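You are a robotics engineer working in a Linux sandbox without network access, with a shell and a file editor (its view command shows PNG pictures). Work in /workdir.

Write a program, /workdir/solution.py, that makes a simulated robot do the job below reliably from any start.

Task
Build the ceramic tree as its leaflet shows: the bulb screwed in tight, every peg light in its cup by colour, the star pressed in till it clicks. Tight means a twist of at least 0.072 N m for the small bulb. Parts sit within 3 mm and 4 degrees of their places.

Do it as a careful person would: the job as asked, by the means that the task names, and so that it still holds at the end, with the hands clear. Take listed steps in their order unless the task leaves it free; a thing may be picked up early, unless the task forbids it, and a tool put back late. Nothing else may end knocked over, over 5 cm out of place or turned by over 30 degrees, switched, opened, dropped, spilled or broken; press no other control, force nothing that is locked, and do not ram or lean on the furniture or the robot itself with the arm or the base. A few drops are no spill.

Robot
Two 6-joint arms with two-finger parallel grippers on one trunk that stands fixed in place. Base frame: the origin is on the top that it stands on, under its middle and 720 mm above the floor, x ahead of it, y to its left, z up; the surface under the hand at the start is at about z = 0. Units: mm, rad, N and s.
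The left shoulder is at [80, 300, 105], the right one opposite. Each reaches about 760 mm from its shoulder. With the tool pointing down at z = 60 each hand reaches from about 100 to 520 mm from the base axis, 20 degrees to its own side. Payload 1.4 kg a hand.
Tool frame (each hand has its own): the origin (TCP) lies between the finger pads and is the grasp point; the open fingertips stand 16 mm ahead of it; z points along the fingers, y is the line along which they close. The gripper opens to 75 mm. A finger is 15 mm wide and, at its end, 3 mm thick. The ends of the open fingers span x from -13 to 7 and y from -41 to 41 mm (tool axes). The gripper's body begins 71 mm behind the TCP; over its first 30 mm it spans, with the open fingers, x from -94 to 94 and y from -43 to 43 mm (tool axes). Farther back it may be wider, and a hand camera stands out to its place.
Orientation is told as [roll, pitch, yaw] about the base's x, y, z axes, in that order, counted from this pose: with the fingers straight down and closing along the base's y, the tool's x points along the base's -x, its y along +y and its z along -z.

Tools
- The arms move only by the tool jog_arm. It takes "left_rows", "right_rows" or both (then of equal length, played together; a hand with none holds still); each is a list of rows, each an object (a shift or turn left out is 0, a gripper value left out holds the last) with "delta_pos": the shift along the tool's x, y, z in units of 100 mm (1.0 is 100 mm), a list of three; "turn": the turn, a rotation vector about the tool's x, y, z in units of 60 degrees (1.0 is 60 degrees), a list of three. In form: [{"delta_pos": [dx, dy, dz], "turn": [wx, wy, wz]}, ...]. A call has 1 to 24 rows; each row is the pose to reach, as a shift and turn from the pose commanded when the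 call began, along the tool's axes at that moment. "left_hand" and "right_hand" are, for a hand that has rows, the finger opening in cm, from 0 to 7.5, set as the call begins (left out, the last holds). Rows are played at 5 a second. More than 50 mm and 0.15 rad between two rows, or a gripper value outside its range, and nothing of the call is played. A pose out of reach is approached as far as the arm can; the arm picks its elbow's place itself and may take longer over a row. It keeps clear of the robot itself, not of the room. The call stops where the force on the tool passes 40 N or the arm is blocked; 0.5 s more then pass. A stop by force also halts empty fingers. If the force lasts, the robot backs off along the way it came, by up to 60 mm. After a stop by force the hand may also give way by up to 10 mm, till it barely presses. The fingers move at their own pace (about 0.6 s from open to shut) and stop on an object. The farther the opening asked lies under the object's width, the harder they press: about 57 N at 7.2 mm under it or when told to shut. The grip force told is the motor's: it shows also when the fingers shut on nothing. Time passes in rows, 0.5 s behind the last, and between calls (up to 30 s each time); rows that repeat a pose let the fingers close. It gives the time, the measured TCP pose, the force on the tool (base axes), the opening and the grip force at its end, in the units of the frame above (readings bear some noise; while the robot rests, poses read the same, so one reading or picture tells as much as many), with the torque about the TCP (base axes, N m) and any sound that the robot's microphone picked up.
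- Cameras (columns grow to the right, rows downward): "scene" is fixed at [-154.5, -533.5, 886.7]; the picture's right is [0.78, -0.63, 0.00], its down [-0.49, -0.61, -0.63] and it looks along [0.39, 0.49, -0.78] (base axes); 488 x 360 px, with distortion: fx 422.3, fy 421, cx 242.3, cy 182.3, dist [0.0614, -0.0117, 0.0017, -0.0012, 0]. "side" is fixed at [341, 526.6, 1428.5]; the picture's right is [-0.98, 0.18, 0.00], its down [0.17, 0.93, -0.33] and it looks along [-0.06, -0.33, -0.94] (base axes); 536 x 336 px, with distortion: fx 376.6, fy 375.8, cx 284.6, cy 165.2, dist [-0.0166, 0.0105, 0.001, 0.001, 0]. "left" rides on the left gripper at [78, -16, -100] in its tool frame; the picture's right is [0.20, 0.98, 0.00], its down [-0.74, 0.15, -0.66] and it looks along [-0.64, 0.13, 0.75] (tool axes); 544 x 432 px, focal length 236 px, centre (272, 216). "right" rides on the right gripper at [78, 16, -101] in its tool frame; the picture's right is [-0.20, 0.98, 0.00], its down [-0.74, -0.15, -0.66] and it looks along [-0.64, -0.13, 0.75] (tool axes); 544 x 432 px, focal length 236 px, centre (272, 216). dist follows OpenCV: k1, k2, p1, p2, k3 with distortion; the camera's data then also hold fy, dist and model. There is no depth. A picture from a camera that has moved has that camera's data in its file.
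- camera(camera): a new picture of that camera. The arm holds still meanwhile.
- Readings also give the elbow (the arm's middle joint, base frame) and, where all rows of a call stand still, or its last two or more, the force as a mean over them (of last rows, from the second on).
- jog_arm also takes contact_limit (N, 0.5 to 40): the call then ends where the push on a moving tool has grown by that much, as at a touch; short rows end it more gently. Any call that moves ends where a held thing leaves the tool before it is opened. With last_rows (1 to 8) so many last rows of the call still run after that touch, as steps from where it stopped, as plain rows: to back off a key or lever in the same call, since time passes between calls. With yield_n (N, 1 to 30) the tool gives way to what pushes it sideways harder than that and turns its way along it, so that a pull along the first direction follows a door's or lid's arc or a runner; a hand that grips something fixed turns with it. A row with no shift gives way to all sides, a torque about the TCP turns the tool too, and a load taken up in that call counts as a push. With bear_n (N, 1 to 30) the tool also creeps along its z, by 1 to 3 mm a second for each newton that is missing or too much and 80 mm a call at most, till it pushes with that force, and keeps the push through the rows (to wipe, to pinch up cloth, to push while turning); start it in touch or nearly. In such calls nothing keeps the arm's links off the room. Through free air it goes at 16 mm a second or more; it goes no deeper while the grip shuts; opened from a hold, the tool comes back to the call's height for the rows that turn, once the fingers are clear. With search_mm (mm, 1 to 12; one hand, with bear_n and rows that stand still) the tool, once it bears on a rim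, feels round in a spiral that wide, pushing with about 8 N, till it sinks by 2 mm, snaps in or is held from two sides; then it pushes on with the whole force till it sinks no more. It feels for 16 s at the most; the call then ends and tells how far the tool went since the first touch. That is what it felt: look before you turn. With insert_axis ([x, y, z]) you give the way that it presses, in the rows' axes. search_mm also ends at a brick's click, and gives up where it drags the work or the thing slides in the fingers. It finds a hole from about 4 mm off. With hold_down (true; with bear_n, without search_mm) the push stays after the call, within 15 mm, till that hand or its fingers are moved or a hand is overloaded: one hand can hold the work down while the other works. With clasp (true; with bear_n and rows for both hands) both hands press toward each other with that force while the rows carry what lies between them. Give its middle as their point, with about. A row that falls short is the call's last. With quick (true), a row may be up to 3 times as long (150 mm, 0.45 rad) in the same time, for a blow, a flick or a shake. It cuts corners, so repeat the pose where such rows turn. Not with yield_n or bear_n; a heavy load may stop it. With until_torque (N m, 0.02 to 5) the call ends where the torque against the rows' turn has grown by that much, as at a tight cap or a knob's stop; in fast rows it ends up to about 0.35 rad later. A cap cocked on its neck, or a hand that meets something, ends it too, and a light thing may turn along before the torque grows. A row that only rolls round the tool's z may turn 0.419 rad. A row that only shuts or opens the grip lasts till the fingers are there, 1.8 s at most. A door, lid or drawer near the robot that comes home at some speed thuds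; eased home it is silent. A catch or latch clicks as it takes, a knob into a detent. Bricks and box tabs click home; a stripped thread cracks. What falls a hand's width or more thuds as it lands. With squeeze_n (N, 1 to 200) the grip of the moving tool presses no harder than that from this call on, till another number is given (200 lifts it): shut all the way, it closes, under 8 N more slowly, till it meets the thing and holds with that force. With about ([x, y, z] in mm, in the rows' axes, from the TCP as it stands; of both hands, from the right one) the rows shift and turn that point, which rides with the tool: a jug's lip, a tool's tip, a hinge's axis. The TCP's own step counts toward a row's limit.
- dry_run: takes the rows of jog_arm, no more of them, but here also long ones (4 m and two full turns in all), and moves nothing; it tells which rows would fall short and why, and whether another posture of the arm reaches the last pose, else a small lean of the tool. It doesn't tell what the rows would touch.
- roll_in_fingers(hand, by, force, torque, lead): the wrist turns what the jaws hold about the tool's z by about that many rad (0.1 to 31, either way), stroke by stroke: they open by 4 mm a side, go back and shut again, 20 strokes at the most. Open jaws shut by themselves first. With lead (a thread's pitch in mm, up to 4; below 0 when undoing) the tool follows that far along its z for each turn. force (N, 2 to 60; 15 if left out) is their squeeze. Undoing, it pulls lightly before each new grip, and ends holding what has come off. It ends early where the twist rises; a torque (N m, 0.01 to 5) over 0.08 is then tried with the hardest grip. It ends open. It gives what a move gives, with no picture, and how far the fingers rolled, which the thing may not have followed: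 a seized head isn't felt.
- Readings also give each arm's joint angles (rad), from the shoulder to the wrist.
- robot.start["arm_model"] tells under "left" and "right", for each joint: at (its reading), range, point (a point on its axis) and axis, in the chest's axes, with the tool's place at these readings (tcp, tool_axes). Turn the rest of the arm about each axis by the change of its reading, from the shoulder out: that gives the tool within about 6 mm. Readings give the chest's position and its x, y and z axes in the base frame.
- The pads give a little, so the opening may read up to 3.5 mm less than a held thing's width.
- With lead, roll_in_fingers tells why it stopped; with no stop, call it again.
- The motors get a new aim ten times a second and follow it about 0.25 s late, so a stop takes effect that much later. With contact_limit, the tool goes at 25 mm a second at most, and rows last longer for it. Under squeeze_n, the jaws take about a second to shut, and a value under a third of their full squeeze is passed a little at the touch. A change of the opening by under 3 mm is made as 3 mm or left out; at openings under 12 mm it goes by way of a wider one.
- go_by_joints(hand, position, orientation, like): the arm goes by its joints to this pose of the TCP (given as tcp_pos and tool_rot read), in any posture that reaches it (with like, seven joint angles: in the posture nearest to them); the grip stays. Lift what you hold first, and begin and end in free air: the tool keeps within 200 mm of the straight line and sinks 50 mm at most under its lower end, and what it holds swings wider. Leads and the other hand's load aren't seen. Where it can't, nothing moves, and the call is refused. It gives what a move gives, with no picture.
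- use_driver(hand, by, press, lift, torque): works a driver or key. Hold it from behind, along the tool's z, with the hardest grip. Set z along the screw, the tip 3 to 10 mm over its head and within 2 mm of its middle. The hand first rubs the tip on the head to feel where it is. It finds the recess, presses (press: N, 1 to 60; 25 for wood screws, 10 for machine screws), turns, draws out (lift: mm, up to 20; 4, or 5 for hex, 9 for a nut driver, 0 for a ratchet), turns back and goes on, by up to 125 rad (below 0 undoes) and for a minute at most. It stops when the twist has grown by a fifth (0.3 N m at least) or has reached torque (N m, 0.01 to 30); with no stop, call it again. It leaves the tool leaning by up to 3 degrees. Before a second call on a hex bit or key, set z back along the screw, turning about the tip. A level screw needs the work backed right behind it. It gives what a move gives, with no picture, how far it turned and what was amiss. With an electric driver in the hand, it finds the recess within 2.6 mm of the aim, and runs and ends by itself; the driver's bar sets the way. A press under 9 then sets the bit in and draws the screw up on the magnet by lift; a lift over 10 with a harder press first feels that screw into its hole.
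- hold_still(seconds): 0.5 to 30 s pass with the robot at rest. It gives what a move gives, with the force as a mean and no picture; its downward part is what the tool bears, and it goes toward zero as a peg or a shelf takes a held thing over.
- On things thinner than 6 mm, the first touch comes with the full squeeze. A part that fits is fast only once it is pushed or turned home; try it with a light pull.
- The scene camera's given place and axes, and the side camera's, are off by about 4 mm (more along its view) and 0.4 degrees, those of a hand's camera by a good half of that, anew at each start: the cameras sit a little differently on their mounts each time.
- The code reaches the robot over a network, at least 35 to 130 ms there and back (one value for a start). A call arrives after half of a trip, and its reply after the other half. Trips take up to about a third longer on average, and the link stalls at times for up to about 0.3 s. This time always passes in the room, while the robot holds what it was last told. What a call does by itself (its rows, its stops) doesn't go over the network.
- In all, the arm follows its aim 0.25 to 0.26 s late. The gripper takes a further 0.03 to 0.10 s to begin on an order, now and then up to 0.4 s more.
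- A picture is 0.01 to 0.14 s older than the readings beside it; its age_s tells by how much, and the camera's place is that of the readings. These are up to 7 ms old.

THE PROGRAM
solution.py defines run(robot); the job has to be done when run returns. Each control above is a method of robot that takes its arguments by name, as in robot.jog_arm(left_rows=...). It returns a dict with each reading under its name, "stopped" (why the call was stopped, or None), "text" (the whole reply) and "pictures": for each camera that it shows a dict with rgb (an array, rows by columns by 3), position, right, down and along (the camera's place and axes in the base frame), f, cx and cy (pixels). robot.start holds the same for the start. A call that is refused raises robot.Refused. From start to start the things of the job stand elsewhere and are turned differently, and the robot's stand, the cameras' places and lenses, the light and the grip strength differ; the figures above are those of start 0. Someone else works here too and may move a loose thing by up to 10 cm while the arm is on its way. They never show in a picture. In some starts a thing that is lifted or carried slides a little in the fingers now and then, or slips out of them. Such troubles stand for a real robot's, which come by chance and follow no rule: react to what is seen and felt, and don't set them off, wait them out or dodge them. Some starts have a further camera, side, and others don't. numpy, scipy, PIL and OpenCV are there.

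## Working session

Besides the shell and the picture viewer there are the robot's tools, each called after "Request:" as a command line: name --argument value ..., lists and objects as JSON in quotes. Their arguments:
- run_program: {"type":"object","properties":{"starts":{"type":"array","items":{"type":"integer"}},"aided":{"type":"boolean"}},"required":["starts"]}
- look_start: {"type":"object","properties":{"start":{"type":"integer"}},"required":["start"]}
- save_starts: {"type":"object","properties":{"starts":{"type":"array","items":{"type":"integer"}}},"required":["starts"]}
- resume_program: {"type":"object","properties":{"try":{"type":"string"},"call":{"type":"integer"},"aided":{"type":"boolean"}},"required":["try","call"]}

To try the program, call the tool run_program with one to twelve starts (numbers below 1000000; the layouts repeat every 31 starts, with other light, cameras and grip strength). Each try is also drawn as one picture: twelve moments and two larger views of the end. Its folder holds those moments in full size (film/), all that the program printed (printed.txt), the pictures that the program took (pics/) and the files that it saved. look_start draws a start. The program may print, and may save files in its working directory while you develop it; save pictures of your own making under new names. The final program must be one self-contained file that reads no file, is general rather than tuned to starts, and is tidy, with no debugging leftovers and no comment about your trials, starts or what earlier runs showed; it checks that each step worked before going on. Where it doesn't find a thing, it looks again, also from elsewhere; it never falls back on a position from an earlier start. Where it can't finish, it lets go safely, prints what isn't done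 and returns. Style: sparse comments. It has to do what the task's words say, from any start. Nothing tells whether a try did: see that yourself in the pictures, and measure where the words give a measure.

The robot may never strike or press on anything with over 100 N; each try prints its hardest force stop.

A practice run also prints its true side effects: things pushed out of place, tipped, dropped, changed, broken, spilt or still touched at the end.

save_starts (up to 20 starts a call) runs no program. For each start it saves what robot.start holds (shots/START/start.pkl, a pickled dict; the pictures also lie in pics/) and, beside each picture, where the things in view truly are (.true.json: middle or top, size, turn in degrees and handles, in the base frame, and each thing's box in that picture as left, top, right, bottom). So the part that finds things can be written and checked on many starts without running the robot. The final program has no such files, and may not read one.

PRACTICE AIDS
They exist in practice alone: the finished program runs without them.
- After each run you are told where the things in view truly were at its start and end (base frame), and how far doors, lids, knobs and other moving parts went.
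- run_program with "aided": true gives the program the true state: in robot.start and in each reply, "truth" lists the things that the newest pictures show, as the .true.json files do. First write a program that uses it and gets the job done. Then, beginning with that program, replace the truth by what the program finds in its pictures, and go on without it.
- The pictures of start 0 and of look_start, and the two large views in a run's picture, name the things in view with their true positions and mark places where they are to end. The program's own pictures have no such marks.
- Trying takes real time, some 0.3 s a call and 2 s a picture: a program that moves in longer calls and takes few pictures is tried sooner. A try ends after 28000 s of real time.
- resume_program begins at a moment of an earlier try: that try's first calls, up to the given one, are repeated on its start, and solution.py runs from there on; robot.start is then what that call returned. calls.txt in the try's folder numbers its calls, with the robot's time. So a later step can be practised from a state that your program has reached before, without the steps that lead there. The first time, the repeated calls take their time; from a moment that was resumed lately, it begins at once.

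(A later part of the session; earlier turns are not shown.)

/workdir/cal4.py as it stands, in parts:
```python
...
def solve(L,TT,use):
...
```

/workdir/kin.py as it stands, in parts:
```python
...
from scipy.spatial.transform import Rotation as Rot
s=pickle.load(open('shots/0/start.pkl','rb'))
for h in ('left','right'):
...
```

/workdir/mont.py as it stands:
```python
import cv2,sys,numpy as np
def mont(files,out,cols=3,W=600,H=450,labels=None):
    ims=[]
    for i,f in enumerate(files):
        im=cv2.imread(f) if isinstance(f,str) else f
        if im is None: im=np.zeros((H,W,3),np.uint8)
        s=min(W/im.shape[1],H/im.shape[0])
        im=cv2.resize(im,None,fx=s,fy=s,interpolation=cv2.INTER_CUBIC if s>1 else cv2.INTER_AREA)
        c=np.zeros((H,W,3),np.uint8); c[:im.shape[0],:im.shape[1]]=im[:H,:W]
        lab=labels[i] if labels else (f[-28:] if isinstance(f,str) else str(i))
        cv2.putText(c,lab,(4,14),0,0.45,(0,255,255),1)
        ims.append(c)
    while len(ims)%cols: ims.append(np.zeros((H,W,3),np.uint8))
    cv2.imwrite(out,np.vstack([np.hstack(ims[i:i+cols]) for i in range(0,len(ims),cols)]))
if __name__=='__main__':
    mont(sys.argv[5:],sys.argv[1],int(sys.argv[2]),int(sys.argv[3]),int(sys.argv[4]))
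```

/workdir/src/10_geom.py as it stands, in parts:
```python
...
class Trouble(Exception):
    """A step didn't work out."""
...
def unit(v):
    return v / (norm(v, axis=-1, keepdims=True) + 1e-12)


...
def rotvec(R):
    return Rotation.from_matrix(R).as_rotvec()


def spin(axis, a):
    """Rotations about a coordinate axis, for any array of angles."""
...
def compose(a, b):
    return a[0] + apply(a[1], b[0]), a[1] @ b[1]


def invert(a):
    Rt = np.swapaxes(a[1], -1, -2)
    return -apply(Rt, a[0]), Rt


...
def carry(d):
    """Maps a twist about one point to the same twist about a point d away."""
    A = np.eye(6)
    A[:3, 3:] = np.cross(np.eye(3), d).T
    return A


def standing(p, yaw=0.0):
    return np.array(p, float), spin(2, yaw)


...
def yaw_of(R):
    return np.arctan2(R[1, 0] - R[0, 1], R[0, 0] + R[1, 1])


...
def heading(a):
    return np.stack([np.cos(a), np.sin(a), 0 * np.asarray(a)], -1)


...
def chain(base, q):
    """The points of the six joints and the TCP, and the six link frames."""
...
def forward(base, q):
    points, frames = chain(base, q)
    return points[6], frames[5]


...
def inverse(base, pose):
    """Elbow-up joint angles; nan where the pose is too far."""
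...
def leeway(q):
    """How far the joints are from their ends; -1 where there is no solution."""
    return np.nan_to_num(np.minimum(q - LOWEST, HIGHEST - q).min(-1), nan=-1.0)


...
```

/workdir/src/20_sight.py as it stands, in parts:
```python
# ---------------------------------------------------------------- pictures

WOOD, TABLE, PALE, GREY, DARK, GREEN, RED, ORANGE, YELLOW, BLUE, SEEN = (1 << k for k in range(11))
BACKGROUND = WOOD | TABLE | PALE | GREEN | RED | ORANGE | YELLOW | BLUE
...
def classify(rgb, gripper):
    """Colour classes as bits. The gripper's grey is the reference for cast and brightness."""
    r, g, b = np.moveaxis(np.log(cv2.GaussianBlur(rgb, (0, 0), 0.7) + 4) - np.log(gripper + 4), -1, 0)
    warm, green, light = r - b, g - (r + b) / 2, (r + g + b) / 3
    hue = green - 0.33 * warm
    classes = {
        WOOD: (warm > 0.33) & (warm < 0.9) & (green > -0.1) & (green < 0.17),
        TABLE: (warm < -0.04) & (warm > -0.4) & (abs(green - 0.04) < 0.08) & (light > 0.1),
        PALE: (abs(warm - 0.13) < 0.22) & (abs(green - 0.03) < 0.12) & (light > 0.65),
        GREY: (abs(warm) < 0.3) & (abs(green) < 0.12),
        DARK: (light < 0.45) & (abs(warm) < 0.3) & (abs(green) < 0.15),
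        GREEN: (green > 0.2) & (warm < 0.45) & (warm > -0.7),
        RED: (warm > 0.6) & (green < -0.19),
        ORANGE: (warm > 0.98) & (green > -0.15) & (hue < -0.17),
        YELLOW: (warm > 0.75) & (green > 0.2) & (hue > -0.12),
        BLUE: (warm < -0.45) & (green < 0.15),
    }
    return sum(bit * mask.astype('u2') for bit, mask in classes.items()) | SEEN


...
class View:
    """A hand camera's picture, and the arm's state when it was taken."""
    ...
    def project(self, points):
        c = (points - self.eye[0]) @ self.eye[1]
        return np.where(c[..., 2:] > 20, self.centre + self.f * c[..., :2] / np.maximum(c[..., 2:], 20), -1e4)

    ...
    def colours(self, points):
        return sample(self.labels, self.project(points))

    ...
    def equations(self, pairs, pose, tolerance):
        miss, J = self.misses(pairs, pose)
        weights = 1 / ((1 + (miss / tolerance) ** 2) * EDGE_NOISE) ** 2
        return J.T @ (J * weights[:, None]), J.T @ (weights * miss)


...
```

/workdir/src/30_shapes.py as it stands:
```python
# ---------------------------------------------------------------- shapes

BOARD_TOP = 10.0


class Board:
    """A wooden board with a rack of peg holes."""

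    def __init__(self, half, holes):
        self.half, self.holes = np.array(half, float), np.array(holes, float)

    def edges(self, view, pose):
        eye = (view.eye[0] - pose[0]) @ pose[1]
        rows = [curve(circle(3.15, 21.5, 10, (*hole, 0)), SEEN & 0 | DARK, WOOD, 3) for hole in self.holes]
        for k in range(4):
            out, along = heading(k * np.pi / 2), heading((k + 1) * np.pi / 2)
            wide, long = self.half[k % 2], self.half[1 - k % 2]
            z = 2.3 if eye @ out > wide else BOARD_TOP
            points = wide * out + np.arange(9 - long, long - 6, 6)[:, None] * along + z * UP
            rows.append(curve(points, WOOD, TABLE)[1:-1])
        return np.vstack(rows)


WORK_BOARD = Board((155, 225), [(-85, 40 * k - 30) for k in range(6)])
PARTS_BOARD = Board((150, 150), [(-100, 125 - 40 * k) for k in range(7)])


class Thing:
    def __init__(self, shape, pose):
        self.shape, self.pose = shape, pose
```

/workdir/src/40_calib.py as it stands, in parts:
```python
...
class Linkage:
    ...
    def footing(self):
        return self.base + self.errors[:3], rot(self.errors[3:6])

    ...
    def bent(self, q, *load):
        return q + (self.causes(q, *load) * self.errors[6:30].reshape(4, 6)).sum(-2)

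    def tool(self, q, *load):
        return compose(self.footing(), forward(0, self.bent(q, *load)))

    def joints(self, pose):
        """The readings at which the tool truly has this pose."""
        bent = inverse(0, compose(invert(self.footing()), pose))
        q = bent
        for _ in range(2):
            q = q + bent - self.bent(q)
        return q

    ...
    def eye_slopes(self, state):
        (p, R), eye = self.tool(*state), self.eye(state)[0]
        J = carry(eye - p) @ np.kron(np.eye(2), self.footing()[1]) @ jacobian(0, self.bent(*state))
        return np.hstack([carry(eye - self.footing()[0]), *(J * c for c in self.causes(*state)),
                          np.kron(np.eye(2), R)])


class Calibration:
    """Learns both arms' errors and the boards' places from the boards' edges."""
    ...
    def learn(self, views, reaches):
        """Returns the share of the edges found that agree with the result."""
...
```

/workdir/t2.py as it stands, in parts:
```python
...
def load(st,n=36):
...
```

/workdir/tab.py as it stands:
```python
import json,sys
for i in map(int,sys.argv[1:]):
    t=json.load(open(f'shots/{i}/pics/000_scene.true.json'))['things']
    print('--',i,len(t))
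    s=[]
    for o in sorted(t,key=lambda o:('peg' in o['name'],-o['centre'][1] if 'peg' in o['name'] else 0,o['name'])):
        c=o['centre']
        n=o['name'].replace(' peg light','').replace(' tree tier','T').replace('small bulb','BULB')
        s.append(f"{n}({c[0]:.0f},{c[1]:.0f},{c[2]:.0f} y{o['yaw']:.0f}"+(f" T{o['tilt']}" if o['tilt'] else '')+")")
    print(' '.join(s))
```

View /workdir/v/a.png

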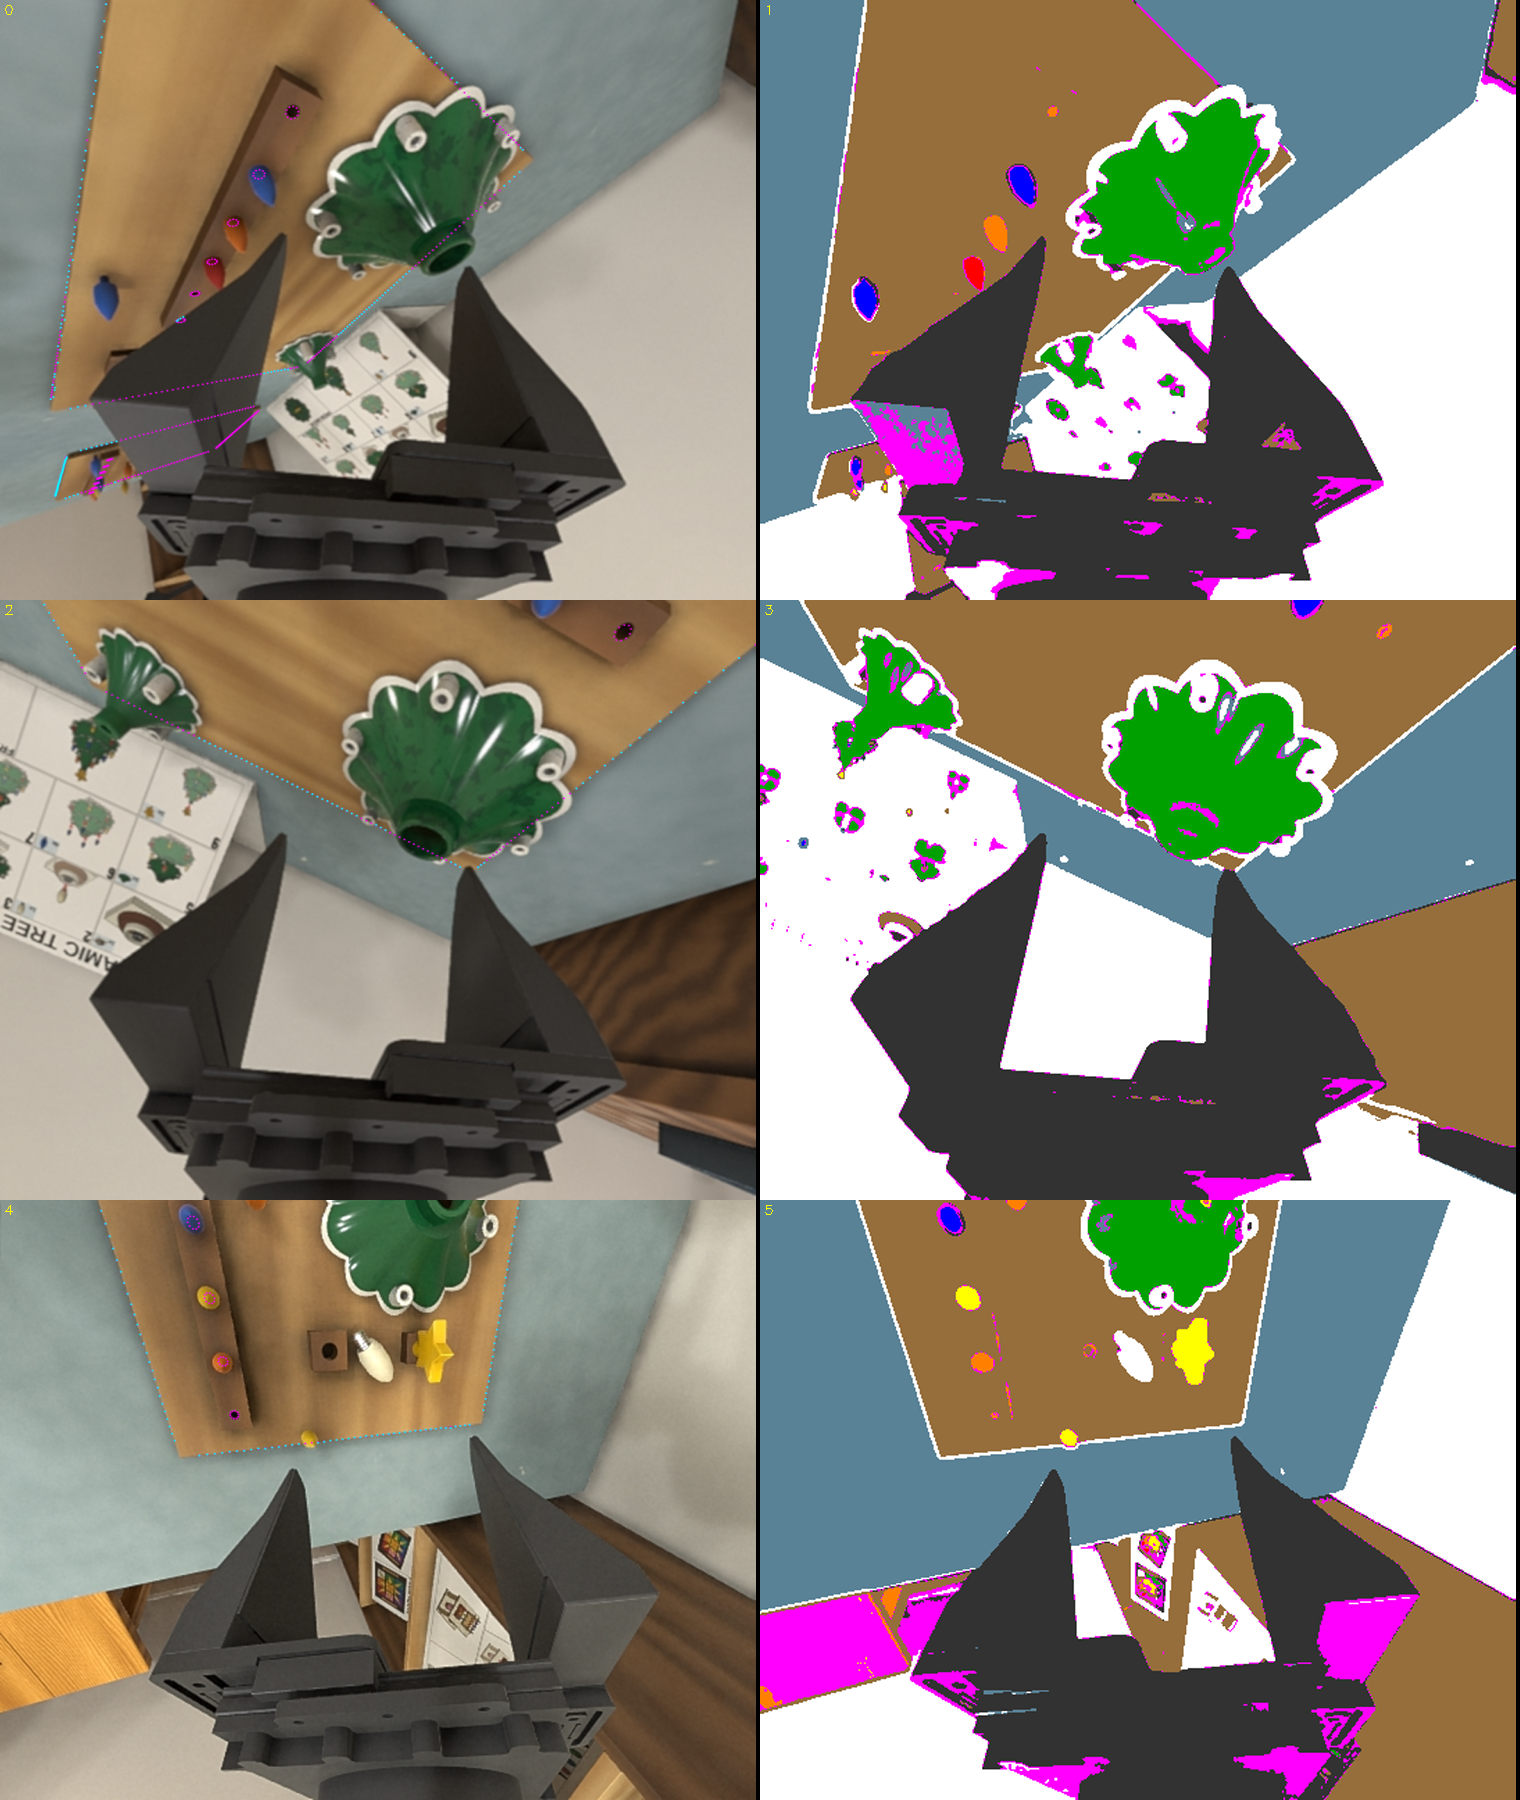

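```bash
cd /workdir && python3 - <<'E'
import re
s=open('src/20_sight.py').read()
s=s.replace("WOOD, TABLE, PALE, GREY, DARK, GREEN, RED, ORANGE, YELLOW, BLUE, SEEN = (1 << k for k in range(11))","WOOD, TABLE, PALE, GREY, DARK, DIM, GREEN, RED, ORANGE, YELLOW, BLUE, SEEN = (1 << k for k in range(12))")
s=s.replace("        GREEN: (green","        DIM: light < -0.05,\n        GREEN: (green")
s=s.replace("(green > -0.15) & (hue < -0.17)","(green > -0.15) & (hue < -0.17) & (light > -0.2)")
open('src/20_sight.py','w').write(s)
s=open('src/30_shapes.py').read()
s=s.replace("SEEN & 0 | DARK","DIM")
open('src/30_shapes.py','w').write(s)
E
cat > src/50_arm.py <<'E'
# ---------------------------------------------------------------- motion

FRICTION = np.array([0.008, 0.016, 0.015, 0.017, 0.017, 0.017])  # how far a joint trails its aim
STIFFNESS = np.array([80.0, 80, 80, 10, 10, 10])  # N m / rad


def spaced(base, corners, pace):
    """Joint rows along straight legs in joint space, about pace mm apart."""
    rows = []
    for a, b in zip(corners, corners[1:]):
        p, R = forward(base, np.linspace(a, b, 7))
        turn = norm(rotvec(np.swapaxes(R[:-1], 1, 2) @ R[1:]), axis=1)
        length = 6 * max(norm(np.diff(p, axis=0), axis=1).max(), 300 * turn.max())
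        rows.extend(np.linspace(a, b, int(length / pace) + 2)[1:])
    return np.array(rows)


class Arm(Linkage):
    """Moves in joint space, leading each joint's aim by its friction."""

    def __init__(self, robot, side):
        self.robot, self.side, self.sign = robot, side, 1 if side == 'left' else -1
        start = robot.start
        points, picture = start['arm_model'][side]['point'], start['pictures'][side]
        base = np.array(start['chest position']) + [points[0][0], points[0][1], points[1][2]]
        super().__init__(base, compose(invert(self.read(start)), self.camera_pose(picture)))
        self.grey = picture['rgb'][345:420, 190:370].mean((0, 1)).astype('f4')
        self.friction, self.droop, self.play = FRICTION.copy(), np.zeros(6), np.zeros(6)
        self.q = self.aim = inverse(base, self.read(start))
        self.note(start)

    def read(self, reply):
        R = Rotation.from_euler('xyz', reply[f'{self.side}_tool_rot']).as_matrix()
        return np.array(reply[f'{self.side}_tcp_pos'], float), R @ DOWNWARD

    @staticmethod
    def camera_pose(picture):
        axes = np.array([picture['right'], picture['down'], picture['along']]).T
        return np.array(picture['position'], float), rot(rotvec(axes))

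    def note(self, reply):
        q = inverse(self.base, self.read(reply))
        self.play = np.clip(self.play + (q - self.q) / 0.004, -1, 1)
        self.q, self.width, self.reply = q, reply[f'{self.side}_width'], reply

    def strain(self):
        return self.aim - self.droop - self.q

    def pose(self):
        return self.tool(self.q, self.strain(), self.play)

    def look(self):
        picture = self.robot.camera(camera=self.side)['pictures'][self.side]
        q = inverse(self.base, compose(self.camera_pose(picture), invert(self.mount)))
        return View(picture, self.grey, self, (q, self.strain(), self.play))

    def relax(self):
        """Aims at where the arm is, which also makes the aim known again."""
        p, R = forward(self.base, self.q + self.droop)
        turn = Rotation.from_matrix(R @ DOWNWARD).as_euler('xyz')
        self.aim = self.q + self.droop
        self.note(self.robot.go_by_joints(hand=self.side, position=p.tolist(), orientation=turn.tolist()))

    def rows(self, aims):
        p, R = compose(invert(forward(self.base, self.aim)), forward(self.base, aims))
        return {f'{self.side}_rows': [{'delta_pos': a.tolist(), 'turn': w.tolist()}
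                                      for a, w in zip(p / 100, rotvec(R) / rad(60))]}

    def jog(self, aims, **options):
        aims = spaced(self.base, [self.aim, *np.clip(aims, LOWEST + 0.01, HIGHEST - 0.01)], 43)
        for part in np.array_split(aims, (len(aims) + 20) // 21):
            self.note(self.robot.jog_arm(**self.rows(part), **options))
            self.aim = part[-1]
            if self.reply['stopped'] or 'out of reach' in self.reply['text']:
                why = self.reply['stopped'] or 'out of reach'
                self.relax()
                raise Trouble(f'the {self.side} arm stopped: {why}')

    def glide(self, corners, pace=35, learn=True):
        path = spaced(self.base, [self.q, *corners], pace)
        steps = np.diff([self.q, *path], axis=0)
        ways = np.clip(steps / 0.0007, -1, 1)
        aims = path + self.droop + self.friction * ways
        self.jog([*aims, aims[-1], aims[-1], aims[-1], path[-1] + self.droop])
        short = (path[-1] - self.q) * (abs(steps[-4:].sum(0)) > 0.015) * learn
        self.droop += 0.35 * short
        self.friction = np.clip(self.friction + 0.15 * short * ways[-1], 0.4 * FRICTION, 2 * FRICTION)

    def pulse(self, change):
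        """Moves joints by a few mrad: a brief push past their friction, then rest."""
        rest = self.q + self.droop
        push = np.sign(change) * (abs(change) > 0.0007) * (self.friction + abs(change) * 2.5)
        self.jog([rest + push, rest + change])

    def grip(self, opening, squeeze=200, rows=3):
        self.jog([self.aim] * rows, **{f'{self.side}_hand': opening / 10}, squeeze_n=squeeze)


E
cat > src/35_room.py <<'E'
# ---------------------------------------------------------------- clearance

def hand_spheres(opening, sign):
    """Spheres (x, y, z, radius) in the tool's frame that cover fingers, body and camera."""
    spheres = []
    for z in (14.3, 11, 6.5, 1, -6, -14, -23, -33, -44, -55):
        r = np.interp(z, (-58, -40, -20, 0, 16), (28, 20, 11, 6, 3)) / 2
        back = np.interp(z, (-52, -40, -30, 0, 16), (-94, -65, -50, -20, -6))
        for x in np.linspace(back + r, 6 - r, 4 if z > 0 else 5):
            spheres += [(x, side * (opening / 2 + r), z, r) for side in (-1, 1)]
    spheres += [(x, y, z, 19) for x in (-79, -56, -33, -10) for y in (-28, 0, 28) for z in (-70, -95)]
    spheres += [(-44, 0, -125, 36), (90, -16 * sign, -114, 23), (55, -10 * sign, -115, 12), (25, 0, -115, 12)]
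    return np.array(spheres)


def limb_spheres(arm, q):
    """Middles and radii of spheres on wrist, forearm and upper arm."""
    P, _ = chain(arm.footing()[0], arm.bent(q))
    middles = [P[4], P[3]] + [P[2] + u * (P[3] - P[2]) for u in (0, 0.25, 0.5, 0.75)]
    middles += [P[1] + u * (P[2] - P[1]) for u in (0.25, 0.5, 0.75)]
    return np.stack(middles, -2), np.array([62, 50, 55, 40, 38, 38, 40, 40, 40])


class Box:
    def __init__(self, *half):
        self.half = np.array(half, float)
        self.reach = norm(self.half)

    def distance(self, points):
        d = abs(points) - self.half
        return norm(np.maximum(d, 0), axis=-1) + np.minimum(d.max(-1), 0)


E
cat > t4.py <<'E'
# choose survey postures
from dev import *
rng=np.random.default_rng(0)
S=pickle.load(open('shots/0/start.pkl','rb'))
class R: start=S
arms=[Arm(R,'left'),Arm(R,'right')]
masks=[cv2.dilate((classify(a and S['pictures'][a.side]['rgb'].astype('f4'),a.grey)&DARK>0).astype('u1'),np.ones((9,9)))>0 for a in arms]
for m in masks: m[:150]=0; m[300:,90:460]=1
MIR=np.array([-1,1,1,1,-1,-1])
class FV(View):
    def __init__(s,arm,q): s.f=236.2;s.centre=np.array([271.5,215.5]);s.arm=arm;s.state=(q,0*q,rng.choice([-1.,1],6));s.eye=arm.eye(s.state)
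    def vis(s,P,m):
        u=s.project(P);ok=(abs(u-s.centre)<s.centre-8).all(1);ui=np.clip(u,0,[543,431]).astype(int);return ok&~m[ui[:,1],ui[:,0]]
B=[Thing(WORK_BOARD,standing([330,280,0])),Thing(PARTS_BOARD,standing([350,-320,0]))]
G=np.array([[x,y,15] for x in range(90,560,30) for y in range(-30,600,30) if np.hypot(x-60,y-300)>60 and np.hypot(x-60,y-300)<590],float)
cands=[]
while len(cands)<1500:
    q=np.round(rng.uniform([-1.1,-.7,.7,-1.2,-1.1,-1.7],[1.1,1.,2.7,1.4,1.1,1.7]),1)
    a=arms[0];p,Rm=a.tool(q);H=hand_spheres(75,1);c=p+H[:,:3]@Rm.T;L,r=limb_spheres(a,q);c=np.vstack([c,L]);r=np.r_[H[:,3],r]
    if (c[:,2]-r).min()<125 or (c[:,0]+r).max()>490 or (c[:,1]+r).max()>600 or (c[:,1]-r).min()<-20 or Rm[2,2]>-.45: continue
    if (np.hypot(c[:-7,0]-60,c[:-7,1]-300)-r[:-7]).min()<95: continue
    e=a.eye((q,))
    if e[0][2]>340 or e[1][2,2]>-.45: continue
    item=[q]
    for k,a in enumerate(arms):
        v=FV(a,q*MIR if k else q);Hs=np.zeros((6,6))
        for b in B:
            E=b.shape.edges(v,b.pose);P=b.pose[0]+E[:,:3];ok=v.vis(P,masks[k])&(norm(P-v.eye[0],axis=1)<550);E=E[ok];P=P[ok]
            if len(E)<8: continue
            u=v.project(P);t=unit(v.project(P+.1*E[:,3:6])-u);Hk,_=v.equations(np.c_[E[:,:3],(u-v.centre)/v.f,t[:,::-1]*[-1,1]],b.pose,1);C=carry(b.pose[0]-v.eye[0]);Hs+=C.T@Hk@C*.6
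        W=np.linalg.inv(np.linalg.inv(Hs+np.eye(6)*1e-9)+np.diag(VIEW_DOUBT**2));A=a.eye_slopes(v.state)
        Gk=G*[1,1-2*k,1];d=Gk-v.eye[0]
        item+=[A.T@W@A,v.vis(Gk,masks[k])&(norm(d,axis=1)<420)&(d[:,2]<-.6*norm(d,axis=1))]
    cands.append(item)
# working postures
W=[]
while len(W)<150:
    p=np.array([rng.uniform(200,480),rng.uniform(0,500),rng.uniform(20,200)]);az=np.arctan2(p[1]-300,p[0]-60)
    Rm=spin(2,az+rng.uniform(-1.3,1.3))@spin(1,-rng.uniform(-.5,1))@DOWNWARD;q=arms[0].joints((p,Rm))
    if leeway(q)>.05: W.append(q)
Q=[]
for k,a in enumerate(arms):
    M=0
    for q in W:
        st=(q*MIR if k else q,0*q,0*q);A=(carry(a.tool(*st)[0]-a.eye(st)[0])@a.eye_slopes(st))[:3];M=M+A.T@A/len(W)
    Q.append(M)
P0=np.diag(ARM_DOUBT**-2.)
def cost(sel,show=False):
    v=[np.sqrt(np.trace(np.linalg.solve(P0+sum(cands[i][1+2*k] for i in sel),Q[k]))) for k in(0,1)]
    cov=[sum(cands[i][2+2*k].astype(int) for i in sel) for k in(0,1)]
    if show: print(v,[np.bincount(c) for c in cov])
    return sum(v)+sum((3*(c<1)+1.5*(c<2)+.5*(c<3)).mean() for c in cov)*1.5
sel=list(range(11))
for it in range(3):
    for j in range(len(sel)): sel[j]=min(range(len(cands)),key=lambda i:cost(sel[:j]+[i]+sel[j+1:]))
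    cost(sel,True)
qs=[cands[i][0] for i in sel];cur=arms[0].q;out=[]
best=None
for t in range(3000):
    o=list(rng.permutation(len(qs)))
    def L(o): P=np.array([cur]+[qs[i] for i in o]);return (abs(np.diff(P,axis=0))*[1.5,1.5,1.5,1,1,1]).max(1).sum()
    if t>60: break
    imp=True
    while imp:
        imp=False
        for i in range(len(o)):
            for j in range(i+2,len(o)+1):
                n=o[:i]+o[i:j][::-1]+o[j:]
                if L(n)<L(o)-1e-9:o=n;imp=True
    if best is None or L(o)<best[0]: best=(L(o),o)
print(best[0])
for i in best[1]: q=qs[i];print(q.tolist(),',  #',arms[0].tool(q)[0].round(),arms[0].eye((q,))[0].round(),arms[0].tool(q)[1][:,2].round(2))
E
time python3 t4.py
```

```text
[np.float64(0.6301221845480602), np.float64(0.617926503510096)] [array([  1,   1,  40, 133, 116,  34,   3,   3,   1]), array([  1,   1,  38, 127, 115,  42,   3,   4,   1])]
[np.float64(0.6262620621599253), np.float64(0.6025977535196885)] [array([  0,   2,  30, 137, 118,  38,   1,   5,   1]), array([  0,   2,  28, 131, 121,  39,   5,   6])]
[np.float64(0.5838574085708401), np.float64(0.5897930376100636)] [array([  0,   2,  29, 130, 119,  44,   4,   3,   1]), array([  0,   1,  26, 128, 122,  40,  11,   4])]
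11.685191211357024
[-0.5, 0.3, 1.2, 1.4, -0.2, -1.2] ,  # [391. 111. 193.] [317.  41. 270.] [ 0.3   0.06 -0.95]
[-0.1, 0.4, 1.5, 1.4, 0.8, -1.0] ,  # [369. 123. 168.] [363. 144. 294.] [-0.18 -0.7  -0.69]
[0.6, -0.3, 1.8, 1.3, -0.1, -1.1] ,  # [275. 420. 198.] [283. 320. 278.] [ 0.22  0.27 -0.94]
[1.0, 0.0, 2.0, 1.2, 0.7, -1.5] ,  # [316. 438. 149.] [323. 456. 276.] [ 0.52 -0.39 -0.76]
[0.3, -0.2, 2.2, 1.4, 0.9, -1.1] ,  # [257. 199. 180.] [259. 232. 303.] [ 0.08 -0.8  -0.6 ]
[-0.4, -0.3, 2.2, 0.4, 0.5, -1.6] ,  # [329.  58. 203.] [248.  71. 301.] [ 0.42 -0.7  -0.58]
[-0.5, -0.4, 2.0, 1.3, 0.5, -0.8] ,  # [169. 118. 195.] [103. 141. 302.] [-0.05 -0.52 -0.85]
[0.8, -0.3, 2.0, 1.4, -0.0, 1.2] ,  # [161. 463. 144.] [ 80. 474. 243.] [ 0.03  0.03 -1.  ]
[0.1, -0.2, 1.8, 1.4, 0.3, 1.6] ,  # [310. 318. 173.] [275. 419. 243.] [ 0.16 -0.28 -0.95]
[-0.1, -0.1, 2.0, 1.2, -0.7, 1.6] ,  # [326. 415. 173.] [306. 412. 299.] [ 0.1   0.64 -0.76]
[-0.5, 0.1, 1.9, 1.0, -1.0, 1.4] ,  # [406. 297. 193.] [344. 280. 304.] [ 0.47  0.7  -0.53]
real	2m57.276s
user	2m55.624s
sys	0m0.103s
```

```bash
cd /workdir && df -h . | tail -1; ls runs/008_start0 runs/008_start0/pics | head -20; head -5 runs/008_start0/calls.txt | cut -c1-200
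cat > src/70_job.py <<'E'
# ---------------------------------------------------------------- the job

# Postures of the left arm, high over its half of the table; the right arm mirrors them.
OUTLOOKS = np.array([
    [-0.5, 0.3, 1.2, 1.4, -0.2, -1.2], [-0.1, 0.4, 1.5, 1.4, 0.8, -1.0], [0.6, -0.3, 1.8, 1.3, -0.1, -1.1],
    [1.0, 0.0, 2.0, 1.2, 0.7, -1.5], [0.3, -0.2, 2.2, 1.4, 0.9, -1.1], [-0.4, -0.3, 2.2, 0.4, 0.5, -1.6],
    [-0.5, -0.4, 2.0, 1.3, 0.5, -0.8], [0.8, -0.3, 2.0, 1.4, 0.0, 1.2], [0.1, -0.2, 1.8, 1.4, 0.3, 1.6],
    [-0.1, -0.1, 2.0, 1.2, -0.7, 1.6], [-0.5, 0.1, 1.9, 1.0, -1.0, 1.4]])
RAISED = np.array([0.0, 0.2, 1.3, 1.3, 0.0, 0.0])
PARKED = np.array([0.4, -0.4, 1.8, 1.3, 0.0, 0.0])


def mirrored(q, arm):
    return q * [arm.sign, 1, 1, 1, arm.sign, arm.sign]


def plan_points(step):
    return np.stack(np.meshgrid(np.arange(0, 640, step), np.arange(-680, 680, step), indexing='ij'), -1)


def rough_board(shape, views, sign):
    """The best overlap of a board's outline with the wood on one side of the table."""
    grid = plan_points(5.0)
    points = np.dstack([grid, np.full(grid.shape[:2], BOARD_TOP)])
    votes = np.zeros(grid.shape[:2], 'f4')
    for view in views:
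        labels = view.colours(points)
        votes += (labels & WOOD > 0) * 1.0 - (labels & TABLE > 0)
    fit = cv2.boxFilter(np.sign(votes), -1, tuple((shape.half[::-1] / 2.5).astype(int)), borderType=cv2.BORDER_CONSTANT)
    best = np.where(sign * grid[..., 1] > 100, fit, -1).argmax()
    return Thing(shape, standing([*grid.reshape(-1, 2)[best], 0]))


def survey(arms):
    views = []
    for arm in arms:
        arm.relax()
        arm.glide([mirrored(RAISED, arm)])
        for q in OUTLOOKS:
            arm.glide([mirrored(q, arm)])
            views.append(arm.look())
        arm.glide([mirrored(PARKED, arm)])
    boards = [rough_board(WORK_BOARD, views, 1), rough_board(PARTS_BOARD, views, -1)]
    calibration = Calibration(arms, boards)
    print('rough', [b.pose[0] for b in boards])
    print('agree', calibration.learn(views, (50, 30, 14, 6, 3, 2)), [(b.pose[0], yaw_of(b.pose[1])) for b in boards])
    return calibration, views


E
cat > tail.py <<'E'
import pickle, time, traceback, copy
np.set_printoptions(precision=2, suppress=True, linewidth=200)
class Rec:
    def __init__(s, r): s.r = r; s.start = r.start; s.Refused = r.Refused; s.log = []
    def __getattr__(s, n):
        def f(**k):
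            try: o = getattr(s.r, n)(**k)
            except s.Refused as e: s.log.append((n, k, str(e))); raise
            c = dict(o)
            if c.get('pictures'): c['pictures'] = {h: dict(p, rgb=cv2.imencode('.png', p['rgb'])[1]) for h, p in c['pictures'].items()}
            s.log.append((n, k, c)); return o
        return f
_run = run
def run(robot):
    if hasattr(robot, 'replay'): return _run(robot)
    r = Rec(robot)
    try: _run(r)
    except Exception: traceback.print_exc(file=__import__('sys').stdout)
    finally:
        print('calls', len(r.log), 'pics', sum(l[0] == 'camera' for l in r.log), 'cpu', round(time.process_time()))
        pickle.dump(dict(start=r.start, log=r.log), open('rec.pkl', 'wb'))
E
cat >> dev.py <<'E'
class End(BaseException): pass
class Replay:
    replay=True
    class Refused(Exception): pass
    def __init__(s,d,stop=None):
        D=pickle.load(open(d+'/rec.pkl','rb'));s.start=D['start'];s.log=D['log'];s.i=0;s.stop=stop
    def __getattr__(s,n):
        def f(**k):
            if s.i>=len(s.log) or s.i==s.stop: raise End('end of log')
            m,kk,o=s.log[s.i]
            if m!=n: raise End(f'diverged at {s.i}: {n} vs {m}')
            s.i+=1
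            if isinstance(o,str): raise s.Refused(o)
            o=dict(o)
            if o.get('pictures'): o['pictures']={h:dict(p,rgb=cv2.imdecode(p['rgb'],1)) for h,p in o['pictures'].items()}
            return o
        return f
E
cat > xa.py <<'E'
def truth(robot):
    T={}
    for o in robot.start['truth']: T[o['name'],tuple(o['centre'])]=o
    return list(T.values())
def toolat(p,az,tilt,roll=0): return np.array(p,float),spin(2,az)@spin(1,-tilt)@DOWNWARD@spin(2,roll)
LOG={}
def run(robot):
    arms=[Arm(robot,'left'),Arm(robot,'right')]; cal,views=survey(arms); LOG.update(cal=cal,views=views,play=[],close=[],arms=arms,settle=[],press=[])
    for a in arms: print(a.errors[:3],(a.errors[3:30]*1e3).round(1),a.errors[30:33],(a.errors[33:]*1e3).round(1),'\nfr',a.friction*1e3,a.droop*1e3)
    T=truth(robot); rng=np.random.default_rng(0)
    def clear(a,q,op=0):
        p,R=a.tool(q);H=hand_spheres(op,a.sign);c=p+H[:,:3]@R.T;L,r=limb_spheres(a,q);c=np.vstack([c,L]);r=np.r_[H[:,3],r]
        d=min((c[:,2]-r-25).min(),(500-c[:,0]-r).min())
        for o in T+[dict(centre=cal.boards[0].pose[0]+[-60,-158,33],size=[104,104,46],tilt=0,name='s')]:
            if 'board' in o['name'] or 'leaflet' in o['name']: continue
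            s=np.array(o['size'])/2; s=np.array([max(s[:2])]*2+[s[2]]) if o['tilt']<30 else np.array([s[2],s[2],s[0]])
            d=min(d,(Box(*s).distance(c-o['centre'])-r).min())
        return d
    for a in arms:
        a.grip(60)
        # play test
        q0=a.joints(toolat([330,a.sign*290,150],0,0.15))
        for s in(1,-1):
            a.glide([q0-s*.06*np.array([1,1,-1,-1,1,1])]); a.glide([q0],pace=10)
            for k in(0,.55,-.55):
                qq=a.q.copy() if k==0 else qq
                if k: a.jog([qq+a.droop+k*s*a.friction*np.array([1,1,-1,-1,1,1])]*3)
                LOG['play'].append((s,k,a.look()))
        # settle test
        for t in range(6):
            g=q0+rng.normal(0,.05,6); a.glide([g],pace=12); e=[g-a.q]
            for i in range(3): a.pulse(g-a.q); e.append(g-a.q)
            LOG['settle'].append(e)
        a.glide([mirrored(RAISED,a)])
        # close views
        want=[o for o in T if a.sign*o['centre'][1]>-50 and 'board' not in o['name'] and 'leaflet' not in o['name'] and 'stand' not in o['name']]
        pegs=[o for o in want if 'peg' in o['name'] and o['foot_top_z'][0]!=12][:2]
        want=[o for o in want if 'peg' not in o['name']]+pegs+([dict(name='stand',centre=cal.boards[0].pose[0]+[-60,-158,33])] if a.sign>0 else [])
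        for o in want:
            for el,az in((.35,(-1.5,1.5)),(.7,(-1.5,1.5)),(1.3,(-1.5,1.5))):
                best=None
                for t in range(250):
                    z=rng.uniform(*az)+(np.pi if rng.random()<.3 else 0); dist=rng.uniform(105,230); e=el+rng.uniform(-.1,.15)
                    d=heading(z)*np.cos(e)-UP*np.sin(e); eye=np.array(o['centre'])-d*dist
                    R=spin(2,z)@spin(1,np.pi/2-e-rng.uniform(.1,.6)and -(np.pi/2-e-rng.uniform(.1,.6)))@DOWNWARD
                    q=a.joints((eye-R@a.mount[0],R))
                    if leeway(q)<.12 or abs(q[0])>1.1 or (best and dist>best[0]) or clear(a,q,60)<14: continue
                    up=q.copy(); up[1]-=.45
                    if min(clear(a,u,60) for u in [*np.linspace(q,up,6),*np.linspace(up,mirrored(RAISED,a)-[0,.2,0,0,0,0],10)])<13: continue
                    best=(dist,q,up)
                if best:
                    a.glide([best[2],best[1]]); LOG['close'].append((o,a.look())); a.glide([best[2],mirrored(RAISED,a)-[0,.2,0,0,0,0]])
                else: print('none',o['name'],el)
        if a.sign<0:
            a.glide([a.joints(toolat([400,-150,210],.3,.9))]); LOG['leaf']=a.look(); a.glide([mirrored(RAISED,a)])
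        a.glide([mirrored(PARKED,a)])
    E=np.array(LOG['settle'])*1e3; print('settle rms\n',np.sqrt((E**2).mean(0)))
    for a in arms: print('fr',a.friction*1e3,a.droop*1e3)
E
cat > mk.sh <<'E'
#!/bin/sh
cd /workdir; cat src/*.py "$@" > solution.py; python3 -m py_compile solution.py && wc -l solution.py
E
chmod +x mk.sh; ./mk.sh xa.py tail.py; python3 tab.py 3 7
```

```text
/dev/vda        252G  2.1G   80G   3% /
runs/008_start0:
calls.txt
film
film.png
log.pkl
pics
printed.txt
solution.py

runs/008_start0/pics:
000_left.json
000_left.png
000_right.json
000_right.png
000_scene.json
000_scene.png
000_side.json
000_side.png
010_right.json
010_right.png
1 0.9 s go_by_joints
2 2.6 s jog_arm
3 3.9 s go_by_joints
4 6.9 s jog_arm
5 10.9 s jog_arm
666 solution.py
-- 3 16
largeT(462,399,43 y36) mediumT(399,-239,41 y-105) BULB(383,-364,21 y-13 T94) smallT(439,-1,40 y98 T9) red(228,506,6 y28 T90) blue(270,375,29 y-90) orange(270,335,29 y-90) red(270,295,29 y-90) blue(270,255,29 y-90) red(192,166,17 y159) yellow(272,-246,29 y-89) orange(273,-286,29 y-89) blue(273,-326,29 y-89) yellow(304,-388,27 y-65) orange(304,-420,27 y-171) yellow(241,-475,27 y-106)
-- 7 16
largeT(409,407,43 y92) mediumT(396,-283,41 y-78) BULB(342,-424,37 y-90) smallT(389,222,43 y129) tree work board(355,245,11 y-90) yellow star(422,-423,43 y-90) blue(270,375,29 y-90) red(229,270,27 y-5) blue(174,218,6 y89 T90) red(287,177,27 y142) yellow(261,-269,29 y-90) orange(261,-309,29 y-90) blue(262,-349,29 y-90) yellow(262,-389,29 y-90) orange(294,-409,27 y-130) yellow(262,-469,29 y-90)
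```

Request:
run_program --starts '[3,7]' --aided true

```text
start 3: the program ran to its end; ended at 442 s after 224 calls; force stops 0; side effects: none; picture: runs/011_start3/film.png
truly, at the start (base frame, mm): large tree tier middle [462.0, 399.0, 43.0], turned 36.0 degrees; red peg light middle [228.0, 506.0, 6.0], turned 28.0 degrees; yellow peg light middle [272.0, -246.0, 29.0], turned -89.0 degrees; red peg light middle [270.0, 295.0, 29.0], turned -90.0 degrees; yellow peg light middle [304.0, -388.0, 27.0], turned -65.0 degrees; red peg light middle [192.0, 166.0, 17.0], turned 159.0 degrees; yellow peg light middle [241.0, -475.0, 27.0], turned -106.0 degrees; medium tree tier middle [399.0, -239.0, 41.0], turned -105.0 degrees; blue peg light middle [270.0, 375.0, 29.0], turned -90.0 degrees; blue peg light middle [270.0, 255.0, 29.0], turned -90.0 degrees; blue peg light middle [273.0, -326.0, 29.0], turned -89.0 degrees; small tree tier middle [439.0, -1.0, 40.0], turned 98.0 degrees; orange peg light middle [270.0, 335.0, 29.0], turned -90.0 degrees; orange peg light middle [273.0, -286.0, 29.0], turned -89.0 degrees; orange peg light middle [304.0, -420.0, 27.0], turned -171.0 degrees; small bulb middle [383.0, -364.0, 21.0], turned -13.0 degrees
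truly, at the end (base frame, mm): large tree tier middle [462.0, 399.0, 43.0], turned 36.0 degrees; red peg light middle [228.0, 506.0, 6.0], turned 28.0 degrees; yellow peg light middle [272.0, -246.0, 29.0], turned -89.0 degrees; red peg light middle [270.0, 295.0, 29.0], turned -90.0 degrees; yellow peg light middle [304.0, -388.0, 27.0], turned -65.0 degrees; red peg light middle [192.0, 166.0, 17.0], turned 159.0 degrees; yellow peg light middle [241.0, -475.0, 27.0], turned -106.0 degrees; medium tree tier middle [399.0, -239.0, 41.0], turned -105.0 degrees; blue peg light middle [270.0, 375.0, 29.0], turned -90.0 degrees; blue peg light middle [270.0, 255.0, 29.0], turned -90.0 degrees; blue peg light middle [273.0, -326.0, 29.0], turned -89.0 degrees; small tree tier middle [439.0, -1.0, 40.0], turned 98.0 degrees; orange peg light middle [270.0, 335.0, 29.0], turned -90.0 degrees; orange peg light middle [273.0, -286.0, 29.0], turned -89.0 degrees; orange peg light middle [304.0, -420.0, 27.0], turned -171.0 degrees; small bulb middle [383.0, -364.0, 21.0], turned -13.0 degrees
rough [array([345., 250.,   0.]), array([ 370., -320.,    0.])]
agree 0.94141689373297 [(array([365.17, 243.29,  -0.  ]), np.float64(-0.007993478207489465)), (array([ 379.01, -331.84,    0.  ]), np.float64(0.010143787357955993))]
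[-4.26  1.61  2.82] [  -1.   -18.3   -2.7  -10.6   10.6    5.6  -70.7  -10.5   -1.9    0.     0.2   -0.2    7.5    9.5   -6.7  -18.9  -17.6 -110.2   22.2 -136.1  169.5    0.     0.6   -0.    -0.2    0.1    0.4] [-0.71 -0.43 -1.26] [ 2.5 -0.8  0.2] 
fr [ 8.47 12.18 17.14 12.26 16.6  14.3 ] [-0.22  0.46 -1.57  0.12 -3.18  0.71]
[ 1.63  0.06 -1.25] [   1.3  -22.8   -0.4   -1.5   12.5   -5.9  -13.3   26.5   39.4    0.     0.5    0.6    7.9   14.3    5.9 -164.5  -59.5  -58.9  180.3   31.  -144.1   -0.2    0.     0.3    0.2    0.4   -0.9] [-1.94 -2.5  -1.29] [-1.  -0.7  1.5] 
fr [ 7.06 11.02 16.6  16.01 17.89 11.42] [ 0.33  0.38 -0.78 -0.38  3.85 -0.54]
none large tree tier 1.3
none small tree tier 1.3
none small tree tier 1.3
settle rms
 [[1.82 3.87 2.82 3.51 2.91 3.03]
 [1.13 3.3  2.38 2.07 0.96 1.37]
 [1.1  2.81 2.07 1.43 1.05 1.44]
 [1.21 2.54 1.62 1.01 1.18 1.02]]
fr [ 7.37 14.29 18.88  9.82 12.49 11.07] [-0.5   3.17 -3.35  4.32  1.2   0.54]
fr [ 5.93 15.26 20.29 16.44 13.05 11.56] [ 0.1   2.28 -3.07  0.53  1.41  2.25]

start 7: the program crashed; ended at 234 s after 127 calls; force stops 0; side effects: none; picture: runs/011_start7/film.png
truly, at the start (base frame, mm): large tree tier middle [409.0, 407.0, 43.0], turned 92.0 degrees; yellow peg light middle [261.0, -269.0, 29.0], turned -90.0 degrees; red peg light middle [229.0, 270.0, 27.0], turned -5.0 degrees; yellow peg light middle [262.0, -389.0, 29.0], turned -90.0 degrees; red peg light middle [287.0, 177.0, 27.0], turned 142.0 degrees; yellow peg light middle [262.0, -469.0, 29.0], turned -90.0 degrees; medium tree tier middle [396.0, -283.0, 41.0], turned -78.0 degrees; blue peg light middle [270.0, 375.0, 29.0], turned -90.0 degrees; blue peg light middle [174.0, 218.0, 6.0], turned 89.0 degrees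; blue peg light middle [262.0, -349.0, 29.0], turned -90.0 degrees; small tree tier middle [389.0, 222.0, 43.0], turned 129.0 degrees; orange peg light middle [261.0, -309.0, 29.0], turned -90.0 degrees; orange peg light middle [294.0, -409.0, 27.0], turned -130.0 degrees; small bulb middle [342.0, -424.0, 37.0], turned -90.0 degrees; yellow star middle [422.0, -423.0, 43.0], turned -90.0 degrees; tree work board middle [355.0, 245.0, 11.0], turned -90.0 degrees
truly, at the end (base frame, mm): large tree tier middle [409.0, 407.0, 43.0], turned 92.0 degrees; yellow peg light middle [261.0, -269.0, 29.0], turned -90.0 degrees; red peg light middle [229.0, 270.0, 27.0], turned -5.0 degrees; yellow peg light middle [262.0, -389.0, 29.0], turned -90.0 degrees; red peg light middle [287.0, 177.0, 27.0], turned 142.0 degrees; yellow peg light middle [262.0, -469.0, 29.0], turned -90.0 degrees; medium tree tier middle [396.0, -283.0, 41.0], turned -78.0 degrees; blue peg light middle [270.0, 375.0, 29.0], turned -90.0 degrees; blue peg light middle [174.0, 218.0, 6.0], turned 89.0 degrees; blue peg light middle [262.0, -349.0, 29.0], turned -90.0 degrees; small tree tier middle [389.0, 222.0, 43.0], turned 129.0 degrees; orange peg light middle [270.0, 335.0, 29.0], turned -90.0 degrees; orange peg light middle [261.0, -309.0, 29.0], turned -90.0 degrees; orange peg light middle [294.0, -409.0, 27.0], turned -130.0 degrees; small bulb middle [342.0, -424.0, 37.0], turned -90.0 degrees; yellow star middle [422.0, -423.0, 43.0], turned -90.0 degrees
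rough [array([360., 245.,   0.]), array([ 365., -350.,    0.])]
agree 0.9586248859142075 [(array([355.18, 246.86,   0.  ]), np.float64(0.0025162926218616553)), (array([ 363.46, -352.54,   -0.  ]), np.float64(0.008338772855575402))]
[ 1.4   0.17 -0.31] [   0.1  -16.3   -0.6   -2.5    6.1    0.9    2.3  -19.7  -16.1    0.     0.6    0.3    8.9   13.5   11.2 -155.8  -98.2   29.8   75.8  116.1   42.8   -1.7   -0.2   -0.3    0.     0.6   -0.5] [-0.36 -0.14  0.33] [-1.   1.9 -0.1] 
fr [ 8.48 12.36 15.64 17.56 16.12 12.6 ] [ 0.33 -0.13 -1.7  -2.92 -3.64  1.22]
[-0.82 -0.11 -0.88] [   0.5   -7.1    1.9    7.7    0.8   -1.4   -8.4   23.7   40.1    0.     0.4    0.     6.9   10.     0.7   23.9 -114.   118.9  167.7    3.8  -10.9   -0.5    0.1   -0.     0.6   -0.3    0.2] [ 2.53 -0.4   0.16] [1.1 5.1 0.8] 
fr [ 7.96 11.29 14.78 11.98 19.12 11.5 ] [ 0.19  0.58 -1.55 -1.99  2.9  -1.16]
Traceback (most recent call last):
  File "solution.py", line 660, in run
    if hasattr(robot, 'replay'): return _run(robot)
                                        ~~~~^^^^^^^
  File "solution.py", line 639, in run
    a.glide([best[2],best[1]]); LOG['close'].append((o,a.look())); a.glide([best[2],mirrored(RAISED,a)-[0,.2,0,0,0,0]])
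    ~~~~~~~^^^^^^^^^^^^^^^^^^^
  File "solution.py", line 524, in glide
    self.jog([*aims, aims[-1], aims[-1], aims[-1], path[-1] + self.droop])
    ~~~~~~~~^^^^^^^^^^^^^^^^^^^^^^^^^^^^^^^^^^^^^^^^^^^^^^^^^^^^^^^^^^^^^^
  File "solution.py", line 517, in jog
    raise Trouble(f'the {self.side} arm stopped: {why}')
<run_path>.Trouble: the left arm stopped: out of reach
```

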